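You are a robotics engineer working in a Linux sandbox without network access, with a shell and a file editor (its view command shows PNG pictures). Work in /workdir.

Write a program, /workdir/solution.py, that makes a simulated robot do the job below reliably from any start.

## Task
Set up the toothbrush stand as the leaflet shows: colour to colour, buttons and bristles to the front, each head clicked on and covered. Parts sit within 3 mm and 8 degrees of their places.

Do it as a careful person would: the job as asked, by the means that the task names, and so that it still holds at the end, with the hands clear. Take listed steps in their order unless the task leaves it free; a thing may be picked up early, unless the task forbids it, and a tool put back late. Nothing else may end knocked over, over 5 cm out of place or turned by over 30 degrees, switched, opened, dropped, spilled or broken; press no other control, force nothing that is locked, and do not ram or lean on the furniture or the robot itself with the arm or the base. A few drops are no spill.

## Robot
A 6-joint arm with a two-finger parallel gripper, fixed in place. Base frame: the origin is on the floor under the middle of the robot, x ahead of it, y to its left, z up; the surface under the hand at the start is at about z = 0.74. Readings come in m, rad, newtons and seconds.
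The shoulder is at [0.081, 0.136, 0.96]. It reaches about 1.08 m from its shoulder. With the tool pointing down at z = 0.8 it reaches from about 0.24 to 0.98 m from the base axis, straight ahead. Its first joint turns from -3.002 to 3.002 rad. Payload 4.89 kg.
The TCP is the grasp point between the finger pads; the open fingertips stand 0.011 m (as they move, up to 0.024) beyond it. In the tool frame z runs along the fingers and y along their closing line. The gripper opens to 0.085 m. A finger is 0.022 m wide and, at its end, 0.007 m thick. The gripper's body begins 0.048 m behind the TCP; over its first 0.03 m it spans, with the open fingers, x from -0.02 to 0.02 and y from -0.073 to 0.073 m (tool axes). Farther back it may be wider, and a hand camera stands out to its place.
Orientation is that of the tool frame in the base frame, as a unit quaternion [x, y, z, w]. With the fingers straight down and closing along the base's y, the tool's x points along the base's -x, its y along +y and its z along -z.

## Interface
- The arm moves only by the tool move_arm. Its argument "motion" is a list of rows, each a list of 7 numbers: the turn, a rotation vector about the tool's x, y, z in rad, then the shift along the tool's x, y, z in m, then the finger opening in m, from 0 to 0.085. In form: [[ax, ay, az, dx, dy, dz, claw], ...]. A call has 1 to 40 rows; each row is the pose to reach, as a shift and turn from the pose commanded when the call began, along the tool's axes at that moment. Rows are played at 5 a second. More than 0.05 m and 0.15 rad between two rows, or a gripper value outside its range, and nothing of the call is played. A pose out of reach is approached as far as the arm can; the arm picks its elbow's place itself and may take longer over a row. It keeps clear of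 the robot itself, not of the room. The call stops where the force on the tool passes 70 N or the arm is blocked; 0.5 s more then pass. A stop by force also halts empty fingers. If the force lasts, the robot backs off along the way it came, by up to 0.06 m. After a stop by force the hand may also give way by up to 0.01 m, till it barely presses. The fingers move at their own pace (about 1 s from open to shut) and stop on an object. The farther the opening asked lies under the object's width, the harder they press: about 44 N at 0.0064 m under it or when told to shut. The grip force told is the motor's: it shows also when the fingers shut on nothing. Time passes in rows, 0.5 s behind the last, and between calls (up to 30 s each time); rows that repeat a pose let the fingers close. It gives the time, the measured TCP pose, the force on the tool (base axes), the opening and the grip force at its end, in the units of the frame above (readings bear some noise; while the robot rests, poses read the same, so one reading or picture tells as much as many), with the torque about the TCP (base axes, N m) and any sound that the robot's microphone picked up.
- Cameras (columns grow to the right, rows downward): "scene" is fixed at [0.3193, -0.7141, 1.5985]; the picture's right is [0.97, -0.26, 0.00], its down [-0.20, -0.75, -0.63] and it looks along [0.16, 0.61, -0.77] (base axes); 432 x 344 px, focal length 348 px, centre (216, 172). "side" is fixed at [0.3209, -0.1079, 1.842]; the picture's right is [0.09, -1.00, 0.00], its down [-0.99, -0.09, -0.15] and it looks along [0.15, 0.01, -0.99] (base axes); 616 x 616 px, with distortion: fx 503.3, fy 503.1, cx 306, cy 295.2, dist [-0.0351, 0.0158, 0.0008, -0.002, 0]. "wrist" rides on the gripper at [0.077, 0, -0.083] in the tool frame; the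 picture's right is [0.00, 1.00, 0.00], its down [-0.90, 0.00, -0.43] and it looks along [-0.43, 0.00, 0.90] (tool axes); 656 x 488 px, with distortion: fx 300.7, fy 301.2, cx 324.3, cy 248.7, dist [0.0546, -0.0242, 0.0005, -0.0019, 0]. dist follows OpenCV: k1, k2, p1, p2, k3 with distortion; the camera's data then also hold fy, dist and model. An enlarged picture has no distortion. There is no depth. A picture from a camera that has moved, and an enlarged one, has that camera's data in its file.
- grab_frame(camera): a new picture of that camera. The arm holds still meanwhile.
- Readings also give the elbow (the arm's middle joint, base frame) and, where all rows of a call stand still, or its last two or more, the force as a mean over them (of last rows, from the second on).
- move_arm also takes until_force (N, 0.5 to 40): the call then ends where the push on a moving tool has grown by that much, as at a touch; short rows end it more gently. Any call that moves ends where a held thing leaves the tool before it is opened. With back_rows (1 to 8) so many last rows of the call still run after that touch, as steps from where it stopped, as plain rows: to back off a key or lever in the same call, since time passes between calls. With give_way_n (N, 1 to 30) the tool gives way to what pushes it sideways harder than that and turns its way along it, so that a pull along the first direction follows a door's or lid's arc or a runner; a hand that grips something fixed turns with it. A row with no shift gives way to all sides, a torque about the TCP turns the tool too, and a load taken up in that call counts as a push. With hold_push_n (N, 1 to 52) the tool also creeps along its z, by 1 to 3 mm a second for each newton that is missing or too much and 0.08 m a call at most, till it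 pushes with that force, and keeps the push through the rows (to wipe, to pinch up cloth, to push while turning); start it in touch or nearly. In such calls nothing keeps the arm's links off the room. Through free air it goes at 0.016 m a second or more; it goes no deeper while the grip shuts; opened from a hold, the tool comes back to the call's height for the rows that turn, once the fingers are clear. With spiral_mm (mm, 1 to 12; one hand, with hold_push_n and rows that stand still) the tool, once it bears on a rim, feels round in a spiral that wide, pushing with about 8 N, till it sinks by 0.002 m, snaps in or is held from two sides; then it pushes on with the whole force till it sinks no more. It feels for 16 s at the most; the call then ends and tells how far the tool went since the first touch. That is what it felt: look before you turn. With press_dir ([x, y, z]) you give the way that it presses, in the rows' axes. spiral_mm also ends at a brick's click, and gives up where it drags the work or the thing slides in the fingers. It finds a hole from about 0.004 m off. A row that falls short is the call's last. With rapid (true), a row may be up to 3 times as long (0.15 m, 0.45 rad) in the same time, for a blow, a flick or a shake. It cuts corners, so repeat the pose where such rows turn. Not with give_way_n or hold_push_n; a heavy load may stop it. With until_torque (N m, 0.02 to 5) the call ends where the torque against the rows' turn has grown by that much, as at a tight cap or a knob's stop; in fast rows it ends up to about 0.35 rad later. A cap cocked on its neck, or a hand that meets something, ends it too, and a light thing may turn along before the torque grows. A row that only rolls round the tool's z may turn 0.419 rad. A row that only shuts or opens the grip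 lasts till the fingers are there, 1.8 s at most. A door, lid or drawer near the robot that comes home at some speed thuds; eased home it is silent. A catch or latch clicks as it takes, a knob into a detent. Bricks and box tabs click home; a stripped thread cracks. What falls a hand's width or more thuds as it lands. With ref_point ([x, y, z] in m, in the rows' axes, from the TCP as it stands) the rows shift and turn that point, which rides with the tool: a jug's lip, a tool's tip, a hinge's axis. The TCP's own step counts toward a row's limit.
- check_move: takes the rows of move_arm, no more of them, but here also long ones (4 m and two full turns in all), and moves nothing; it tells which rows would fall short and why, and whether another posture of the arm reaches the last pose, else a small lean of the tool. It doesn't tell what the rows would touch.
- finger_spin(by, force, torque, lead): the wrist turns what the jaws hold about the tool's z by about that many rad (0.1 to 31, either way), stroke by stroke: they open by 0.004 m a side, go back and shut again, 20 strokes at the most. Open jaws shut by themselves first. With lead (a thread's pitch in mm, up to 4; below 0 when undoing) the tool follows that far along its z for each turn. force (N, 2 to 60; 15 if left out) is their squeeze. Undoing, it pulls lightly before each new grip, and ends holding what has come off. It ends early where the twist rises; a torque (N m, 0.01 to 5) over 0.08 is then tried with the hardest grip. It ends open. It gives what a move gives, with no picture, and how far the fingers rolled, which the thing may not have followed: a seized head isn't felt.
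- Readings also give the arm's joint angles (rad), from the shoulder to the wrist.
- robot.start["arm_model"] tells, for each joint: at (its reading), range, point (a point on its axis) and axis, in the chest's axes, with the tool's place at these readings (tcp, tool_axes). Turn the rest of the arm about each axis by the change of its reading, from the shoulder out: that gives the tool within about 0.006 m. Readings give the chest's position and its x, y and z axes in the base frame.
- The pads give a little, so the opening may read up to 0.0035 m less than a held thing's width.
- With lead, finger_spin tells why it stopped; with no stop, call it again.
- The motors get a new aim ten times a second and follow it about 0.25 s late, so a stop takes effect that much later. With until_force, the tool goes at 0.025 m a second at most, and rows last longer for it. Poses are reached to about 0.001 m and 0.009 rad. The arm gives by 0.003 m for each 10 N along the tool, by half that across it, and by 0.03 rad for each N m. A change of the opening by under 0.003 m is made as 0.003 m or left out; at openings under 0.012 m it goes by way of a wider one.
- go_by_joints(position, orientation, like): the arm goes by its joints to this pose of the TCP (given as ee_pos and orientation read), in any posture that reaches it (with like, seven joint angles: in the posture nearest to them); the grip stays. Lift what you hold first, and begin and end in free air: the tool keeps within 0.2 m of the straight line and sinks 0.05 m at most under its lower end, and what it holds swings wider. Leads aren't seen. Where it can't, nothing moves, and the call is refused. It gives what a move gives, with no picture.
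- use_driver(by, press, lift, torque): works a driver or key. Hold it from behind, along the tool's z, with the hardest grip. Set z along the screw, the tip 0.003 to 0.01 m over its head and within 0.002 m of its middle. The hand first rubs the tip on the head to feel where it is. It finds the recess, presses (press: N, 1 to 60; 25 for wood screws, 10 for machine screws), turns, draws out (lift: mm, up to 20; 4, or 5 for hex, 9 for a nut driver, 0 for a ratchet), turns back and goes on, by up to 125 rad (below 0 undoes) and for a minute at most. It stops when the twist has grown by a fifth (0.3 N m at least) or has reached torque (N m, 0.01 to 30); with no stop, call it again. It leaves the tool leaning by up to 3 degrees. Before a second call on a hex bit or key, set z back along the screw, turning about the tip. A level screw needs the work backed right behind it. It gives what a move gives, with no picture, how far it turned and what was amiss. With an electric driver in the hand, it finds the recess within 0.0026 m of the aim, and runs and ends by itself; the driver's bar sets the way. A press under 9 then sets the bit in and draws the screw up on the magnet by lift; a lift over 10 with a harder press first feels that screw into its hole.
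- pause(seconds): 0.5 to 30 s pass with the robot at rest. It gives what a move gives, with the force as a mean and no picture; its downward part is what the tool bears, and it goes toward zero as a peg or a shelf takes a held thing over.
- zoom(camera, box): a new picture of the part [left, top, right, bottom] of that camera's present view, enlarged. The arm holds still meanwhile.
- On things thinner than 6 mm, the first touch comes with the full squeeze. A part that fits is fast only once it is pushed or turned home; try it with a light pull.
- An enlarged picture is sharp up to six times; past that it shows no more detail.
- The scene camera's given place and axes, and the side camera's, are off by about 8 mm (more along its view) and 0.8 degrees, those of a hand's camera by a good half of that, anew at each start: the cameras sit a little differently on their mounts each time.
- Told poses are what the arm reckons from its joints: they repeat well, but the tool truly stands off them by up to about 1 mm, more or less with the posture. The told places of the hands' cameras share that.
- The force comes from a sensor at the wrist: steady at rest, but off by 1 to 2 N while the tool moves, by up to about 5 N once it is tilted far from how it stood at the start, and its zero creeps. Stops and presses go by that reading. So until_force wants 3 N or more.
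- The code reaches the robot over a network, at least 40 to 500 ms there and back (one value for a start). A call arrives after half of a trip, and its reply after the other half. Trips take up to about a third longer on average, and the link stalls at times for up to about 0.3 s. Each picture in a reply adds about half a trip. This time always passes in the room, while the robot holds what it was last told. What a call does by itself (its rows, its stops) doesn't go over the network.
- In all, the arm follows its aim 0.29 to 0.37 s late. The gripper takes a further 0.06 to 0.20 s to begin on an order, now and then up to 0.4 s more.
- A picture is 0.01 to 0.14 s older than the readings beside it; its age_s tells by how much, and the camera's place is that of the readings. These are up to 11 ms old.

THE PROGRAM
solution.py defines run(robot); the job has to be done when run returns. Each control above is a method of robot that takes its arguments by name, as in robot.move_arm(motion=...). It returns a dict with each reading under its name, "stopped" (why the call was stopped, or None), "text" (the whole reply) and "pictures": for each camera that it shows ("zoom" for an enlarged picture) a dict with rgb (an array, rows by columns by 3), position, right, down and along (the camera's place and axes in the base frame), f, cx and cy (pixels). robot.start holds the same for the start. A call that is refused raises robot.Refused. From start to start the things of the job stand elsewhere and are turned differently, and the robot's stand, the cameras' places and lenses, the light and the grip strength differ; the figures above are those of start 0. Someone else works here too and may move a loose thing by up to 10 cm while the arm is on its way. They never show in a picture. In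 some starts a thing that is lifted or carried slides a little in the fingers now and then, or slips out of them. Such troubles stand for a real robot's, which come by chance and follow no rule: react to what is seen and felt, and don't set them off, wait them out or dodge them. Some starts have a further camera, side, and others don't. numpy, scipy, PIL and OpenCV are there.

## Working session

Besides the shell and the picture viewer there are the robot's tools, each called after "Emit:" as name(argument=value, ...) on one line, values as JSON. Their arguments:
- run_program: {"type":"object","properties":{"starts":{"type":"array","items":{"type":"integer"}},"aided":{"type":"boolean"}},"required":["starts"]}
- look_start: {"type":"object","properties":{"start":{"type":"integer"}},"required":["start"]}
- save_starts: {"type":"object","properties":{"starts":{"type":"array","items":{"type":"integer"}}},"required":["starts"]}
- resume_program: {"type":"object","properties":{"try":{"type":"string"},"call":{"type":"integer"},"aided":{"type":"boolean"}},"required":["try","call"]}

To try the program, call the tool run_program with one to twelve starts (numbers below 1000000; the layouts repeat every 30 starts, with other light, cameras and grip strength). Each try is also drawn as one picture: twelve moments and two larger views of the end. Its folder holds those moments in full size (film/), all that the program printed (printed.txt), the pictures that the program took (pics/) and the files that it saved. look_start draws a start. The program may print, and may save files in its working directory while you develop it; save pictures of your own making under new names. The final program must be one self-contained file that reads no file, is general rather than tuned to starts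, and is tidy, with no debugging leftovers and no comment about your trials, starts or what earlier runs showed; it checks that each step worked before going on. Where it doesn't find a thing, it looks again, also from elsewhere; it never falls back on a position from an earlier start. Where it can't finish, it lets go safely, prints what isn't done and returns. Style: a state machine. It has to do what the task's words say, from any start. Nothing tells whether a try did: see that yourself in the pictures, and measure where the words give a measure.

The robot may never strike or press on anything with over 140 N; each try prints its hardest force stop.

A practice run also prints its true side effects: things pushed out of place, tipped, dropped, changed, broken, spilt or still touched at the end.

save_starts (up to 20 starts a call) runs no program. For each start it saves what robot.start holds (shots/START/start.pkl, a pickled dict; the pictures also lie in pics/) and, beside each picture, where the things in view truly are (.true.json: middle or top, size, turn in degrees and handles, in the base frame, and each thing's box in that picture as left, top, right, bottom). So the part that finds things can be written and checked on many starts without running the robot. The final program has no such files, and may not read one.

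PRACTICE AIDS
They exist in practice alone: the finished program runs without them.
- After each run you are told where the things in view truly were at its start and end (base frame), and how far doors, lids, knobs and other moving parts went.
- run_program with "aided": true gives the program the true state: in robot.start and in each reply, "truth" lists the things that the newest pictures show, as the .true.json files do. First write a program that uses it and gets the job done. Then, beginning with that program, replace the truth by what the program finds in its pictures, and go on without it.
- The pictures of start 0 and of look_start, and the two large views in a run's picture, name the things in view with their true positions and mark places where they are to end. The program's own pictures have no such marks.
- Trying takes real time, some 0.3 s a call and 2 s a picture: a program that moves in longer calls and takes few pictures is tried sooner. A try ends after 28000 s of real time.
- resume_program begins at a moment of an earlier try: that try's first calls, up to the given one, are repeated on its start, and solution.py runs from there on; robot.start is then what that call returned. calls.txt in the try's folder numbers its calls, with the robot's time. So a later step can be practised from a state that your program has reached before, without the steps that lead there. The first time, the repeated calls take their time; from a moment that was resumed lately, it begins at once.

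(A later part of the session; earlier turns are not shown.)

```bash
cd /workdir && cat dev/p3_arm.py dev/p4_world.py
```

```text
# ------------------------------------------------------------------ the arm

class Trouble(Exception):
    """A step didn't work as planned."""


def tool_axes(azimuth, tilt=0.0):
    """Fingers down and leaning by tilt towards azimuth, which is where the camera looks."""
    return about_z(azimuth) @ rotation([0, -tilt, 0]) @ np.diag([-1.0, 1.0, -1.0])


def azimuth_of(tool):
    return heading(tool.R[:, 1]) - np.pi / 2


class Linkage:
    """The arm's links in its elbow-up posture."""
    LEAST_SPAN, ROLL_LIMIT = 0.21, 2.92

    def __init__(self, start):
        model = start["arm_model"]
        point, axis, tcp = (np.array(model[k], float) for k in ("point", "axis", "tcp"))
        side = axis[1]
        self.base = np.array(start["chest position"]) + [point[0][0], point[0][1], point[1][2]]
        self.upper, self.fore = (np.linalg.norm(np.cross(point[b] - point[a], side)) for a, b in ((1, 3), (3, 4)))
        self.offset = (point[5] - point[0]) @ side
        self.wrist = abs((point[6] - point[5]) @ axis[5])
        self.hand = abs((tcp - point[5]) @ axis[6])

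    def solve(self, tool):
        """The first joint's angle, the last one's, the span of the two long links, and the wrist's points."""
        x, _, z = tool.R.T
        centre = tool.t - self.hand * z
        away = centre - self.base
        pan = heading(away) - np.arcsin(min(self.offset / np.hypot(*away[:2]), 1))
        side = about_z(pan)[:, 1]
        ahead = unit(np.cross(z, side))
        corner = centre - self.wrist * ahead
        end = corner - self.offset * side
        roll = np.arctan2(z @ np.cross(x, ahead), -x @ ahead)
        return pan, roll, np.linalg.norm(end - self.base), (centre, corner, end, side)

    def reaches(self, tool):
        _, roll, span, _ = self.solve(tool)
        return abs(roll) < self.ROLL_LIMIT and self.LEAST_SPAN < span < self.upper + self.fore - 0.008

    def ceiling(self, tool):
        """The greatest height at which the tool can stand over this place; 0 if at none."""
        end = self.solve(tool)[3][2] - self.base
        room = (self.upper + self.fore - 0.009) ** 2 - end[0] ** 2 - end[1] ** 2
        return tool.t[2] - end[2] + np.sqrt(room) if room > 0 else 0.0

    def undersides(self, tool):
        """Points on the lower halves of the wrist's housings and the forearm."""
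        _, _, span, (centre, corner, end, side) = self.solve(tool)
        along = unit(end - self.base)
        k = (self.upper ** 2 - self.fore ** 2 + span ** 2) / (2 * span)
        elbow = self.base + k * along + np.sqrt(max(self.upper ** 2 - k * k, 0)) * np.cross(along, side)
        back = unit(corner - centre)
        spine = np.vstack([np.linspace(centre - 0.015 * back, corner + 0.02 * back, 6),
                           np.linspace(corner + 0.015 * side, end - 0.02 * side, 7), np.linspace(end, elbow, 12)])
        shell = np.vstack([ring(-0.046, 0, count=1), ring(-0.033, 0.033, count=6), ring(0, 0.046, count=6)])
        return (spine[:, None] + shell).reshape(-1, 3)

    def between(self, a, b, count):
        """Poses from a to b, rolling the way round that the last joint allows."""
        ends = []
        for tool in (a, b):
            pan, roll = self.solve(tool)[:2]
            ends.append(pan - roll + wrap(azimuth_of(tool) - pan + roll))
        first = about_z(-ends[0]) @ a.R
        rest = turn_of(first.T @ about_z(-ends[1]) @ b.R)
        count = max(count, int(abs(ends[1] - ends[0]) / 0.25) + 2)
        return [Pose(a.t + s * (b.t - a.t), about_z(ends[0] + s * (ends[1] - ends[0])) @ first @ rotation(s * rest))
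                for s in np.linspace(0, 1, count)]


class Obstacles:
    """Upright blocks with rounded corners: rows of x, y, yaw, half length, half width, radius, top, play.

    play is the room left round a block on the way past, as a loose thing may have been moved.
    """

    def __init__(self, rows):
        self.rows = np.array(rows, float).reshape(-1, 8)

    def gaps(self, points, reach):
        """Level distances from the points to the blocks near them, and those blocks."""
        rows, middle = self.rows, points[:, :2].mean(0)
        spread = np.linalg.norm(points[:, :2] - middle, axis=1).max()
        rows = rows[np.linalg.norm(rows[:, :2] - middle, axis=1) < spread + reach + rows[:, 3:6].sum(1)]
        dx, dy = points[:, :1] - rows[:, 0], points[:, 1:2] - rows[:, 1]
        c, s = np.cos(rows[:, 2]), np.sin(rows[:, 2])
        u, v = abs(c * dx + s * dy) - rows[:, 3], abs(c * dy - s * dx) - rows[:, 4]
        return np.hypot(np.maximum(u, 0), np.maximum(v, 0)) + np.minimum(np.maximum(u, v), 0) - rows[:, 5], rows

    def clearance(self, points, most=0.03):
        """The least distance from the points to any block; below 0 inside one."""
        gap, rows = self.gaps(points, most)
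        over = points[:, 2:] - rows[:, 6]
        distance = np.hypot(np.maximum(gap, 0), np.maximum(over, 0)) + np.minimum(np.maximum(gap, over), 0)
        return float(distance.min(initial=most))

    def elbow_room(self, points, over):
        """For each point, the level distance to the nearest block that is higher than over."""
        gap, rows = self.gaps(points, 1.0)
        return gap[:, rows[:, 6] > over].min(1, initial=1.0)

    def rise(self, points, room, wary=False):
        """How far the points have to rise to clear all blocks by room (below 0: may sink)."""
        gap, rows = self.gaps(points, room + 0.12 * wary)
        near = gap < room + rows[:, 7] * wary
        return float((rows[:, 6] + room - points[:, 2:])[near].max(initial=-1))


def blocks_of(part, play=0.1):
    """Obstacle rows for a part."""
    pose, sections = part.pose, part.shape.sections
    if part.fallen:
        shape = part.shape
        x, y, _ = pose([0, 0, shape.length / 2])
        half, radius = (shape.length / 2, 0) if pose.lean < rad(150) else (0, shape.radius)
        return [(x, y, heading(pose.R[:, 2]), half, shape.radius - radius, radius, pose(shape.points)[:, 2].max(), play)]
    steps = {"handle": [(.014, .014, .118), (.0125, .0125, HANDLE_TOP), (.005, .005, SHAFT_TOP)],
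             "tube": [(.019, .016, .04), (.021, .012, .07), (.0225, .008, .095), (.023, .005, .12)],
             "head": [(.008, .008, HEAD_TOP)]}.get(part.kind, [(part.shape.radius,) * 2 + (sections[-1, 0],)])
    if part.period and not part.yaw_known:
        steps = [(a, a, z) for a, _, z in steps]
    return [(*pose([0, 0, z])[:2], pose.yaw, a - b, 0, b, pose([0, 0, z])[2], play) for a, b, z in steps]


class Arm:
    """Moves the tool through base-frame poses and takes pictures.

    The rows count from the commanded pose, which no reading tells: aim follows it.
    """
    OPEN = 0.085

    def __init__(self, robot):
        self.robot, self.reply = robot, robot.start
        self.links, self.rig = Linkage(robot.start), Rig(robot.start)
        self.aim, self.asked, self.clicks = self.pose, self.OPEN, 0

    @property
    def pose(self):
        return Pose(self.reply["ee_pos"], Rotation.from_quat(self.reply["orientation"]).as_matrix())

    @property
    def opening(self):
        return self.reply["grip_width"]

    @property
    def squeeze(self):
        return self.reply["gripper_force"]

    @property
    def push(self):
        """The upward force on the tool."""
        return self.reply["force"][2]

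    def play(self, poses, **options):
        """One call through those poses. Returns why it was stopped, or None."""
        back = self.aim.inverse()
        rows = [[*map(float, turn_of((back @ p).R)), *map(float, (back @ p).t), float(self.asked)] for p in poses]
        self.reply = self.robot.move_arm(motion=rows, **options)
        heard = self.reply["text"].partition("heard:")[2].partition("\n")[0]
        self.clicks += "snap" in heard or "click" in heard
        self.aim = self.pose if self.reply["stopped"] else poses[-1]
        dbg('   play', len(rows), options or '', np.round(self.reply["ee_pos"], 4), 'e', ((self.pose.t - poses[-1].t) * 1000).round(1), 'F', self.reply["force"], 'w', self.opening, 'g', self.squeeze, (self.reply["stopped"] or '')[:50], heard)
        return self.reply["stopped"]

    def follow(self, poses, step=0.04, **options):
        """Goes through the poses in rows of that length at most. Returns why it was stopped, or None."""
        path = [self.aim] + list(poses)
        costs = [max(np.linalg.norm(b.t - a.t) / step, np.linalg.norm(turn_of(a.R.T @ b.R)) / 0.11, 1e-6)
                 for a, b in zip(path, path[1:])]
        marks, rows = np.r_[0, np.cumsum(costs)], []
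        for at in np.linspace(0, marks[-1], int(np.ceil(marks[-1])) + 1)[1:]:
            k = min(np.searchsorted(marks, at) - 1, len(costs) - 1)
            rows.append(path[k].towards(path[k + 1], (at - marks[k]) / costs[k]))
        while rows:
            origin, count = self.aim, 1
            while count < min(len(rows), 38) and np.linalg.norm(turn_of(origin.R.T @ rows[count].R)) < 2.2:
                count += 1
            stopped = self.play(rows[:count] + [rows[count - 1]] * (count == len(rows)), **options)
            if stopped:
                return stopped
            off, way = (np.linalg.norm(self.aim.t - p.t) for p in (self.pose, origin))
            self.aim = self.aim.towards(self.pose, 1 if off > 0.002 else 0.7 if way > 0.06 else 0.35)
            if off > 0.007:
                return "it fell short"
            rows = rows[count:]
        return None

    def move(self, *poses, step=0.04):
        stopped = self.follow(poses, step)
        if stopped:
            raise Trouble(f"the arm was stopped ({stopped})")

    def touch(self, *poses, force=4, step=0.0025):
        """Goes through the poses gently. Returns whether the tool met something on the way."""
        stopped = self.follow(poses, step, until_force=force)
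        if stopped and "left the tool" in stopped:
            raise Trouble("the part has slipped out")
        return bool(stopped)

    def rise(self, height, step=0.02):
        """Straight up by that much, or as far as the arm reaches."""
        here = self.aim
        self.move(here.at_height(max(min(here.t[2] + height, self.links.ceiling(here)), here.t[2])), step=step)

    def press(self, most, lowest):
        """Pushes down till a click is heard, the push has grown by most or the tool is that low, and eases off."""
        rest, clicks = self.push, self.clicks
        while self.clicks == clicks and self.push - rest < most and self.pose.t[2] > lowest:
            if self.play([self.aim.shifted(-0.003 * UP)] * 2):
                break
        for _ in range(8):
            if self.push - rest < 4:
                break
            self.play([self.aim.shifted(np.clip(0.0003 * (self.push - rest), 0.0015, 0.006) * UP)] * 2)

    def set_opening(self, opening):
        self.asked = float(np.clip(opening, 0, self.OPEN))
        self.play([self.aim] * 2)

    def tighten(self):
        """Shuts the fingers a step further if they hardly press."""
        if self.squeeze < 10:
            self.set_opening(self.asked - 0.003)

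    def picture(self, points=None, margin=1.25):
        """A wrist view: the whole of it, or enlarged round those points."""
        if points is None:
            picture = self.robot.grab_frame(camera="wrist")["pictures"]["wrist"]
        else:
            rig = self.rig
            q = (self.pose @ rig.mount()).inverse()(points)
            xy = q[:, :2] / np.maximum(q[:, 2:], 0.02)
            uv = np.clip(rig.f * xy + rig.centre, 0, rig.size)
            half = np.clip((np.ptp(uv, axis=0) * margin / rig.size).max(), 1 / 5.5, 1 / 1.1) * rig.size / 2
            middle = np.clip((uv.min(0) + uv.max(0)) / 2, half, rig.size - half)
            box = [int(round(x)) for x in (*(middle - half), *(middle + half))]
            picture = self.robot.zoom(camera="wrist", box=box)["pictures"]["zoom"]
        return View(picture, self.reply["ee_pos"], self.opening, self.rig)


# ------------------------------------------------------------------ what stands where

LEAST_MATCH = {"handle": 0.42, "cup": 0.3, "tube": 0.3, "floss": 0.2, "cover": 0.25, "head": 0.3}
PLAY, FARTHEST = 0.1, 1.06


class World:
    """The stand, the leaflet, the parts and their places, as last seen.

    mistaken: (name, pose) where a close look didn't show the part; upset: something has been dropped.
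    """

    def __init__(self):
        self.parts, self.slots = make_parts(), make_slots()
        self.stand = self.leaflet = None
        self.others, self.mistaken, self.bare = [], [], np.zeros((0, 2))
        self.upset = False

    @property
    def table(self):
        return TABLE_Z if self.stand is None else self.stand.t[2]

    @property
    def placed(self):
        return [p for p in self.parts if p.slot]

    def known(self, without=()):
        return [p for p in self.parts if p.pose is not None and p not in without]

    def place_of(self, slot, under=None):
        """Where the slot's part belongs: on the stand or the part under it, as measured or in that pose."""
        x, y, z = slot.offset
        if slot.base is None:
            return (under or self.stand) @ Pose(slot.offset)
        return Pose((under or slot.base.part.pose)(z * UP) + self.stand.R @ [x, y, 0], self.stand.R)

    def move_stand(self, pose):
        for part in self.placed:
            part.pose = pose @ self.stand.inverse() @ part.pose
        self.stand = pose

    def put(self, part, slot, pose):
        part.pose, part.slot, slot.part = pose, slot, part

    def take(self, part):
        """The part is no longer in a place, nor is what was on it."""
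        slot = part.slot
        for other in self.placed:
            if slot and (other is part or other.slot.rests_on(slot)):
                other.slot.part, other.slot.seated, other.slot.done, other.slot = None, False, False, None

    def lose(self, part):
        self.take(part)
        part.pose, self.upset = None, True

    def on_stand(self, point, margin=0.0):
        return (abs(self.stand.inverse()(point)[:2]) < STAND_HALF + margin).all()

    def obstacles(self, without=()):
        rows = [(0.6, 0, 0, 2, 2, 0, self.table, 0)]
        for part in self.known(without) + self.others:
            rows += blocks_of(part, PLAY)
        if self.stand is not None:
            rows.append((*self.stand.t[:2], self.stand.yaw, *STAND_HALF, 0, self.table + STAND_TOP, PLAY))
        if self.leaflet is not None:
            for k in range(12):
                low, high = (leaflet_points([0], [v])[0] for v in (k / 12, (k + 1) / 12))
                middle = self.leaflet([0, low[1] + 0.1, 0])
                rows.append((*middle[:2], self.leaflet.yaw, LEAFLET_WIDTH / 2, 0.1, 0.006, self.table + high[2], 0))
        return Obstacles(rows)

    # ---- checking what is known

    def mask(self, view, part, solids=()):
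        """Where the part isn't hidden by the hand, those solids, or parts that stand before or on it."""
        limit = apart(part.middle, view.camera.t) - 0.01
        before = [p for p in self.known([part]) if apart(p.middle, view.camera.t) < limit
                  or p.slot and part.slot and p.slot.rests_on(part.slot)]
        return view.hidden_by([s for p in before for s in solids_of(p)] + list(solids))

    def stand_mask(self, view, without=(), solids=()):
        return view.hidden_by([s for p in self.known(without) for s in solids_of(p)] + list(solids))

    def missing(self, view, parts):
        """Those of the parts that the view should show and doesn't."""
        gone = []
        for part in parts:
            shape, mask = part.shape, self.mask(view, part)
            free, weight = view.lookup(view.project(part.pose(shape.skin)), mask), facing(shape, part.pose, view)
            if (free * weight).mean() > max(0.7 * weight.mean(), 0.07):
                score = match(shape, part.pose, [view], grid(0.006, 0.003), [mask], strict=False).max()
                dbg('   there?', part.name, score)
                if score < 0.1:
                    gone.append(part)
        return gone

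    def vanished(self, view, point):
        """The parts near point that the view shows to be gone. Each is told only once."""
        gone = self.missing(view, [p for p in self.known() if apart(p.middle, point) < 0.22 and not self.mistakes(p, p.pose)])
        self.mistaken += [(p.name, p.pose) for p in gone]
        return gone

    def mistakes(self, part, pose):
        """How often such a part was looked for in vain in that pose."""
        middle = part.shape.middle
        return sum(name == part.name and apart(pose(middle), at(middle)) < 0.015 and abs(at.lean - pose.lean) < 0.5
                   for name, at in self.mistaken)

    def stand_stays(self, views):
        """Whether the survey shows the stand where it was."""
        near = [v for v in views if v.lookup(v.project(self.stand.t))[-1] > 0]
        fit = fit_edges(stand_edges, self.stand, near, [.004, .004, 0, 0, 0, .02], [self.stand_mask(v) for v in near], (.004, .002))
        corners = box(*zip(-STAND_HALF, STAND_HALF), [0])
        dbg('   stand stays?', fit.share, fit.count, apart(fit.pose(corners), self.stand(corners)).max())
        return fit.good and apart(fit.pose(corners), self.stand(corners)).max() < 0.002

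    def is_bare(self, view, point, solids):
        """Whether no part's colour shows on the table round that point. Red is left out: wood in shadow looks so."""
        uv = view.project(grid(0.03, 0.004) + [*point[:2], self.table])
        seen = view.lookup(uv)[view.lookup(uv, view.hidden_by(solids)) > 0]
        dbg('   bare?', len(seen), seen.mean(0).round(2) if len(seen) else '')
        return len(seen) < 20 or seen[:, 1:LABELS.index("orange")].sum(1).mean() < 0.08

    # ---- close views

    def locate(self, part, view, reach, solids=()):
        """Fits a standing part, loose or in its place, to a close view."""
        shape, pose, mask = part.shape, part.pose, self.mask(view, part, solids)
        sunk = part.slot is not None and part.slot.base is None
        model = part_edges(shape, part.yaw_known, (part.slot.depth + 0.001 if sunk else 0, 1))
        if part.kind == "tube" and not part.yaw_known:
            pose = best_pose(model, shape, [pose.spun(a) for a in rad(np.arange(0, 180, 6))], view, grid(reach, 0.001), mask)
            reach = 0.002
        poses, tilt, pivot = [pose], 0, pose(shape.height * UP)
        if part.kind == "cover" and part.slot:
            tilt = 0.1
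            poses = [nudged(pose, np.r_[0, 0, 0, a, 0, 0], pivot, self.stand.R) for a in rad(np.arange(-9, 10, 3))]
        pose = best_pose(model, shape, poses, view, grid(reach, 0.0007), mask)
        fit = fit_edges(model, pose, [view], [.002, .002, 0, tilt, tilt, 0.1 * (part.kind == "tube")], [mask], pivot=pivot)
        fit.colour, fit.mask = float(match(shape, fit.pose, [view], masks=[mask], strict=False)[0]), mask
        dbg('   locate', part.name, 'moved', (fit.pose.t - part.pose.t)[:2] * 1000, 'at', fit.pose.t[:2], 'yaw %.1f' % np.degrees(fit.pose.yaw), 'share', fit.share, fit.count, 'colour', fit.colour)
        return fit

    def height_over_seat(self, head, view):
        """How far a head on its shaft stands over its seat."""
        seat = self.place_of(head.slot)
        shifts = (grid(0.001, 0.0005)[:, None] + np.outer(np.arange(0, 0.024, 0.0005), UP)).reshape(-1, 3)
        return best_pose(part_edges(head.shape), head.shape, [seat], view, shifts, self.mask(view, head)).t[2] - seat.t[2]

    def examine(self, part, views):
        """The best fit to close views among all ways in which the part can rest there."""
        shape, (x, y, _) = part.shape, part.middle
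        masks, model, fits = [self.mask(v, part) for v in views], part_edges(shape), []
        for lean in shape.leans:
            lying = 0 < lean < np.pi
            quarters = rad(np.arange(0, 360, 10)).reshape(4, -1) if lying or part.kind == "tube" else [[0]]
            for yaws in quarters:
                poses = [shape.resting(x, y, part.support, lean, yaw) for yaw in yaws]
                pose, _ = slide_to_match(shape, roughly_match(shape, poses, views, masks)[0], views, 0.012 if lying else 0.02, masks)
                middle = pose(shape.middle)
                turns = np.arange(-0.12, 0.121, 0.002 / shape.length) if len(yaws) > 1 else [0]
                shifts = grid(0.004, 0.0008)
                if lying:
                    shifts = (grid(0.018, 0.001, [pose.R[:, 2] * [1, 1, 0]])[:, None] + grid(0.004, 0.0008, [pose.R[:, 0]])).reshape(-1, 3)
                pose = best_pose(model, shape, [pose.swung(a, middle) for a in turns], views[0], shifts, masks[0])
                fit = fit_edges(model, pose, views, [.002, .002, .0005, .02 * lying, 0, .05 * (len(yaws) > 1)], masks,
                                (.002, .001, .0006), middle, about_z(pose.yaw))
                fit.colour = float(match(shape, fit.pose, views, masks=masks)[0])
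                dbg('   examine', part.name, 'lean %.0f yaw %.0f' % (np.degrees(fit.pose.lean), np.degrees(fit.pose.yaw)), fit.pose(shape.middle), 'share', fit.share, fit.count, 'colour', fit.colour)
                fits.append(fit)
        return max(fits, key=lambda f: f.merit)

    # ---- reading a survey

    def read(self, views):
        """Finds all loose parts anew, the large ones first, so that they explain their colours away."""
        plan = Plan(views, self.table)
        self.leaflet = find_leaflet(plan) or self.leaflet
        self.others, self.bare = self.find_buckets(plan), plan.bare()
        settled = self.placed + self.others
        drawn = [self.stand(ring(STAND_TOP, RING_RADIUS + 0.002, count=12) + [x, RING_Y, 0]) for x in RING_X.values()]
        if self.leaflet is not None:
            drawn.append(self.leaflet(leaflet_points([-0.97, 0.97], [0.05, 1])))
        masks = [v.hidden_by(drawn + [s for p in settled for s in solids_of(p)]) for v in views]
        loose = [p for p in self.parts if p.slot is None]
        for name in dict.fromkeys(p.name for p in loose):
            alike = [p for p in loose if p.name == name]
            sure = [p.pose for p in alike if p.pose is not None and not p.doubtful and not p.fallen]

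            def stayed(pose):
                return pose.lean < 0.1 and any(apart(pose.t, old.t) < 0.008 for old in sure)

            guesses = self.guesses(alike[0], plan, masks, settled, [0.0])
            if sum(stayed(pose) or not self.upset for _, pose in guesses) < len(alike):
                guesses += self.guesses(alike[0], plan, masks, settled, alike[0].shape.leans[1:])
            guesses.sort(key=lambda g: -g[0] - 0.2 * stayed(g[1]))
            for part in alike:
                guesses = [(score, pose) for score, pose in guesses if self.is_free(part, pose, settled)]
                part.pose, part.yaw_known = guesses[0][1] if guesses else None, False
                dbg('   read', part.name, *[(round(s, 2), p(part.shape.middle).round(3).tolist(), round(np.degrees(p.lean))) for s, p in guesses[:2]])
                if part.pose is not None:
                    part.doubtful = part.fallen or self.upset and not stayed(part.pose)
                    settled.append(part)
                    for view, mask in zip(views, masks):
                        for solid in solids_of(part):
                            view.paint(mask, solid, 0)

    def find_buckets(self, plan):
        masks = [v.layers[..., -1] for v in plan.views]
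        fits = [slide_to_match(BUCKET, upright(*xy, self.table), plan.views, 0.03)
                for xy in plan.spots(BUCKET, upright(0, 0, self.table))[:2]]
        return [Part("bucket", BUCKET, pose=pose) for pose, score in fits
                if score > 0.35 and on_wood(pose.t, BUCKET.radius, plan.views, masks) > 0.2]

    def is_free(self, part, pose, settled):
        """Whether the part can be there: in reach, and not inside another thing."""
        shape = part.shape
        axis, room = pose(np.outer(np.linspace(0.2, 0.8, 7), shape.height * UP)), shape.sections[0, 1] * 0.5
        middle = pose(shape.middle)
        if apart(middle, [0, 0]) > FARTHEST:
            return False
        if self.on_stand(middle, room) and axis[:, 2].min() < self.table + STAND_TOP:
            return False
        if self.leaflet is not None:
            x, y, _ = self.leaflet.inverse()(middle)
            if abs(x) < LEAFLET_WIDTH / 2 and y > 0:
                return False
        for other in settled:
            spine = other.pose(np.outer(np.linspace(0.1, 0.9, 9), other.shape.height * UP))
            if apart(axis[:, None], spine).min() < other.shape.sections[0, 1] + room:
                return False
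        return True

    def guesses(self, part, plan, masks, settled, leans):
        """Likely poses of such a part with those leans, as (score, pose)."""
        shape, views, found = part.shape, plan.views, []
        supports = [0.0] + [RACK_TOP] * (part.kind == "head") + [STAND_TOP] * self.upset
        coloured = shape.skin[shape.labels == shape.colour, 2].mean() * UP
        for lean, support in product(leans, supports):
            turns = rad(np.arange(0, 360, 15) if 0 < lean < np.pi else np.arange(0, 180, 20) if part.kind == "tube" else [0])
            model, tried = shape.resting(0, 0, self.table + support, lean), 0
            for xy in plan.spots(shape, model):
                spot = np.r_[xy, self.table]
                pose = model.shifted((spot - model(coloured)) * [1, 1, 0])
                if self.on_stand(spot, 0.02 if support == STAND_TOP else -0.02) != (support == STAND_TOP):
                    continue
                poses = [p for p in (pose.swung(a, spot) for a in turns) if self.is_free(part, p, settled)]
                if not poses or support < STAND_TOP and on_wood(spot, shape.radius, views, masks) < 0.25:
                    continue
                tried += 1
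                if tried > (20 if lean == 0 else 8):
                    break
                pose, score = roughly_match(shape, poses, views, masks)
                if score < 0.08:
                    continue
                pose, score = slide_to_match(shape, pose, views, 0.012, masks)
                if score > LEAST_MATCH[part.kind]:
                    found.append((score - self.doubt(part, pose, views, masks), pose))
        return found

    def doubt(self, part, pose, views, masks):
        """What counts against a guess: few views of it, and close looks there that showed nothing."""
        seen = sum(v.lookup(v.project(pose(part.shape.skin)), mask).mean() for v, mask in zip(views, masks))
        return 0.25 * max(2 - seen, 0) + 0.35 * self.mistakes(part, pose)
```

```bash
cd /workdir && cat dev/p5_plan.py
```

```text
# ------------------------------------------------------------------ planning

@dataclass
class Grip:
    """A way to hold a part: the TCP's height over its foot, its width there, how far under that the
    jaws are told to shut, their play on each side when open, the tool's turns about the part, and
    the share by which a soft part is flattened."""
    height: float
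    width: float
    squeeze: float
    play: float
    turns: tuple = tuple(range(0, 360, 15))
    cost: float = 0.0
    give: float = 0.0

    @property
    def opening(self):
        return self.width + 2 * self.play


# A handle is held low only where the pads keep off its button; a head and the tube by their flat sides.
GRIPS = {"cup": [Grip(.068, .0552, .004, .008, give=0.015)],
         "floss": [Grip(.048, .0356, .004, .006)],
         "tube": [Grip(.080, .0235, .004, .007, (0, 180), give=0.105), Grip(.100, .0163, .004, .007, (0, 180), 0.008, 0.105)],
         "handle": [Grip(.114, .028, .006, .005, (55, 70, 90, 110, 125, 235, 250, 270, 290, 305)),
                    Grip(.1265, .0274, .006, .005, cost=0.008)],
         "head": [Grip(.062, .0108, .0108, .005, (90, 270))],
         "cover": [Grip(.029, .0252, .004, .006)]}
FALLEN_GRIPS = {"cup": [Grip(.046, .0525, .004, .008), Grip(.02, .050, .004, .005, cost=0.005), Grip(.066, .055, .004, .005, cost=0.005)],
                "floss": [Grip(.028, .0356, .004, .006)],
                "tube": [Grip(.045, .0325, .004, .007), Grip(.014, .0316, .005, .005, cost=0.005)],
                "handle": [Grip(.066, .028, .006, .006), Grip(.04, .028, .006, .005, cost=0.005)],
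                "head": [Grip(.012, .0138, .005, .006)],
                "cover": [Grip(.016, .0252, .004, .006)]}
TIP_ROOM = 0.0025


@dataclass
class Grasp:
    """A grip and the part's pose in the tool's frame.

    axes: how the part is to rest on the table; aside: it goes there first, and not to its place.
    """
    grip: Grip
    held: Pose
    axes: np.ndarray
    aside: bool = False

    def tool(self, pose):
        return pose @ self.held.inverse()


class Planner:
    """Finds grasps, viewpoints and ways that keep the hand and the arm off everything."""
    AMPLE, LEAST = 0.012, 0.0015

    def __init__(self, arm, world):
        self.arm, self.links, self.world = arm, arm.links, world

    def body(self, tool, opening, load=()):
        return np.vstack([tool(hand_points(opening)), self.links.undersides(tool), tool(np.reshape(load, (-1, 3)))])

    def floor(self, tool, opening, obstacles, load=(), room=0.03, wary=True):
        """The least height at which the tool is clear above all that is under it."""
        return tool.t[2] + obstacles.rise(self.body(tool, opening, load), room, wary)

    def above(self, tool, opening, obstacles, load=()):
        """The tool raised clear of all that stands near, as far as the arm reaches."""
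        height = max(self.floor(tool, opening, obstacles, load), tool.t[2] + 0.05)
        return tool.at_height(min(height, self.links.ceiling(tool)))

    def route(self, start, goal, opening, obstacles, load=()):
        """One arch from start to goal, no higher than is safe; None if the arm doesn't reach so high."""
        path = self.links.between(start, goal, int(np.linalg.norm(goal.t - start.t) / 0.03) + 2)
        floors = maximum_filter([self.floor(p, opening, obstacles, load) for p in path], 3)
        floors = np.maximum(floors, [p.t[2] for p in path])
        heights = np.minimum(np.maximum.accumulate(floors), np.maximum.accumulate(floors[::-1])[::-1])
        path = [p.at_height(min(height, self.links.ceiling(p))) for p, height in zip(path, heights)]
        for p, height in zip(path, heights):
            if p.t[2] < height and p.t[2] < self.floor(p, opening, obstacles, load, 0.006, False):
                return None
        return path + [goal]

    def room(self, tool, opening, obstacles):
        """How well the hand fits there: its clearance, less something near the arm's limits; -1 if it doesn't."""
        if not self.links.reaches(tool):
            return -1.0
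        headroom, roll = self.links.ceiling(tool) - tool.t[2], abs(self.links.solve(tool)[1])
        points = self.body(tool, opening)
        if headroom < 0.06 or obstacles.clearance(points, self.AMPLE) < self.LEAST:
            return -1.0
        points[:, 2] = np.maximum(points[:, 2], points[:, 2].min() + 0.008)  # the tips may come near what is under them
        return obstacles.clearance(points, self.AMPLE) - 0.05 * max(0.16 - headroom, 0) - 0.01 * max(roll - 2.7, 0) - 1e-4 * roll

    def hindrance(self, tool, points, obstacles):
        """By how much other things come too near the camera's lines of sight to those points."""
        eye = (tool @ self.arm.rig.mount()).t
        return self.AMPLE - obstacles.clearance(np.vstack([np.linspace(p, eye, 24)[1:-4] for p in points]), self.AMPLE)

    # ---- grasps

    def standing_grasps(self, part, tilt, obstacles):
        """The ways to take a standing part with the tool leaning by tilt degrees: (room, cost, grasp), the best first."""
        marks, options = part.pose(np.outer([0.3, 1], part.shape.height * UP)), []
        for grip in GRIPS[part.kind]:
            for turn, lean in product(grip.turns, {tilt, -tilt}):
                hand = Pose(grip.height * UP, tool_axes(rad(turn), rad(lean)))
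                room = self.room(part.pose @ hand, grip.opening, obstacles)
                if room > -1:
                    cost = grip.cost + 1.5e-4 * tilt + 0.001 * (part.period > np.pi and turn > 180)
                    cost += 0.3 * self.hindrance((part.pose @ hand).shifted(0.08 * UP), marks, obstacles)
                    options.append((room, cost, Grasp(grip, hand.inverse(), about_z(part.pose.yaw))))
        return sorted(options, key=lambda o: o[1] - o[0])

    def fallen_grasps(self, part, obstacles):
        """The ways to take a fallen part, to turn it a quarter turn nearer to upright or only to move it."""
        shape, pose, options = part.shape, part.pose, []
        inverted = pose.lean > rad(150)
        quarter = pose.lean - shape.leans[1 if inverted else 0]
        ways = rad(np.arange(0, 360, 30)) if inverted else [heading(pose.R[:, 2])]
        tilts = [(tilt, quarter) for tilt in (45, 30, 60, 15)] + [(tilt, 0) for tilt in (0, 15, -15, 30, -30, -45)]
        for grip, way, side, (tilt, turn) in product(FALLEN_GRIPS[part.kind], ways, (-1, 1), tilts):
            axes = rotation(-turn * about_z(way)[:, 1]) @ pose.R
            hand = Pose((shape.height - grip.height if inverted else grip.height) * UP,
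                        pose.R.T @ tool_axes(way + np.pi * (side > 0), side * rad(tilt)))
            tips = box((-.011, .011), (-grip.width / 2, grip.width / 2), [fingertip(grip.width)])
            for rest in (pose.R, axes):
                lowest = (shape.set_on(rest, 0, 0, 0) @ hand)(tips)[:, 2].min()
                hand = hand.shifted(rest[2] * max(TIP_ROOM - lowest, 0))
            x, _, z = hand.inverse()(np.vstack([shape.skin, shape.points])).T
            room = self.room(pose @ hand, grip.opening, obstacles)
            if room > -1 and (z > np.where(abs(x) < 0.026, -0.045, -0.068)).all():
                options.append((room, grip.cost + (1.5e-4 * abs(tilt - 45) if turn else 0.012), Grasp(grip, hand.inverse(), axes)))
        return sorted(options, key=lambda o: o[1] - o[0])

    def placing(self, part, grasp, place, obstacles):
        """The best of the part's like poses at that place: (room, pose)."""
        best = (-1.0, None)
        for spin in np.arange(0, 6.28, part.period or rad(15)):
            tool = grasp.tool(place.spun(spin))
            room = self.room(tool, grasp.grip.opening, obstacles)
            if room > best[0] and part.period < 2 * np.pi:
                room -= 0.2 * self.hindrance(tool.shifted(0.05 * UP), [place([0, 0, 0.03])], obstacles)
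            best = max(best, (room, place.spun(spin)), key=lambda b: b[0])
        return best

    def carries(self, part, grasp, pose, obstacles):
        """Whether there is a way from where the part is to that pose."""
        return bool(self.route(grasp.tool(part.pose), grasp.tool(pose), grasp.grip.width, obstacles, grasp.held(part.shape.points)))

    def grasp(self, part, slot):
        """The grasp with the most room where the part stands and at its place, or None."""
        obstacles, place = self.world.obstacles([part]), self.world.place_of(slot)
        best, score = None, -0.5
        for tilt in (0, 15, 30, 45):
            for room, cost, grasp in self.standing_grasps(part, tilt, obstacles):
                if room - cost <= score + 0.001:
                    break
                there, pose = self.placing(part, grasp, place, obstacles)
                if min(room, there) - cost > score and self.carries(part, grasp, pose, obstacles):
                    best, score = grasp, min(room, there) - cost
            if score > 0.008 - 1.5e-4 * (tilt + 15):
                break
        return best

    def detour(self, part):
        """A grasp that takes the part to a free spot of the table, or None."""
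        obstacles = self.world.obstacles([part])
        options = self.fallen_grasps(part, obstacles) if part.fallen else [
            option for tilt in (0, 15, 30, 45) for option in self.standing_grasps(part, tilt, obstacles)[:2]]
        for _, _, grasp in options:
            pose = self.spare_place(part, grasp, part.pose)
            if pose is not None and self.carries(part, grasp, pose, obstacles):
                grasp.aside = True
                return grasp
        return None

    def spare_place(self, part, grasp, now):
        """A pose on a bare spot of the table, near the present one, in which the part can be put down; or None."""
        world, obstacles = self.world, self.world.obstacles([part])
        spots = world.bare[abs(apart(world.bare, [0, 0]) - 0.6) < 0.22]
        if not len(spots):
            return None
        free = obstacles.elbow_room(spots, world.table)
        merit = np.minimum(free, 0.14) - 0.15 * apart(spots, now.t) - 0.15 * abs(apart(spots, [0, 0]) - 0.62)
        spots = spots[np.argsort(-merit)][free[np.argsort(-merit)] > 0.035 + part.shape.radius]
        for _ in range(8):
            if not len(spots):
                break
            poses = [part.shape.set_on(about_z(a) @ grasp.axes, *spots[0], world.table) for a in rad(np.arange(0, 360, 30))]
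            rooms = [self.room(grasp.tool(p), grasp.grip.opening, obstacles) for p in poses]
            if max(rooms) > 0.005:
                return poses[np.argmax(rooms)]
            spots = spots[apart(spots, spots[0]) > 0.05]
        return None

    # ---- viewpoints

    def viewpoint(self, target, azimuth, tilt, distance, obstacles):
        """The tool with its camera aimed at target, from that far or as much farther as is safe; or None."""
        axes, mount = tool_axes(azimuth, tilt), self.arm.rig.mount()
        sight = axes @ mount.R[:, 2]
        tool = Pose(target - distance * sight - axes @ mount.t, axes)
        for _ in range(6):
            short = self.floor(tool, Arm.OPEN, obstacles) - tool.t[2]
            if short < 0.001:
                return tool if self.links.reaches(tool) and self.links.ceiling(tool) > tool.t[2] + 0.02 else None
            tool = tool.shifted(sight / sight[2] * short)
        return None

    def vantage(self, part, azimuth):
        """A viewpoint near that azimuth from which nothing hides the part, or None."""
        everything, others = self.world.obstacles(), self.world.obstacles([part])
        marks = part.pose(np.outer([0.3, 0.6, 1], part.shape.height * UP))
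        options = []
        for turn, tilt in product((0, 20, -20, 40, -40), (-10,) if part.fallen else (12, 0, -10)):
            tool = self.viewpoint(marks[1], azimuth + rad(turn), rad(tilt), 0.2, everything)
            if tool is not None:
                options.append((self.hindrance(tool, marks + 0.015 * part.fallen * UP, others) + 1e-4 * (abs(turn) - tilt), tool))
        return min(options, key=lambda o: o[0])[1] if options else None
```

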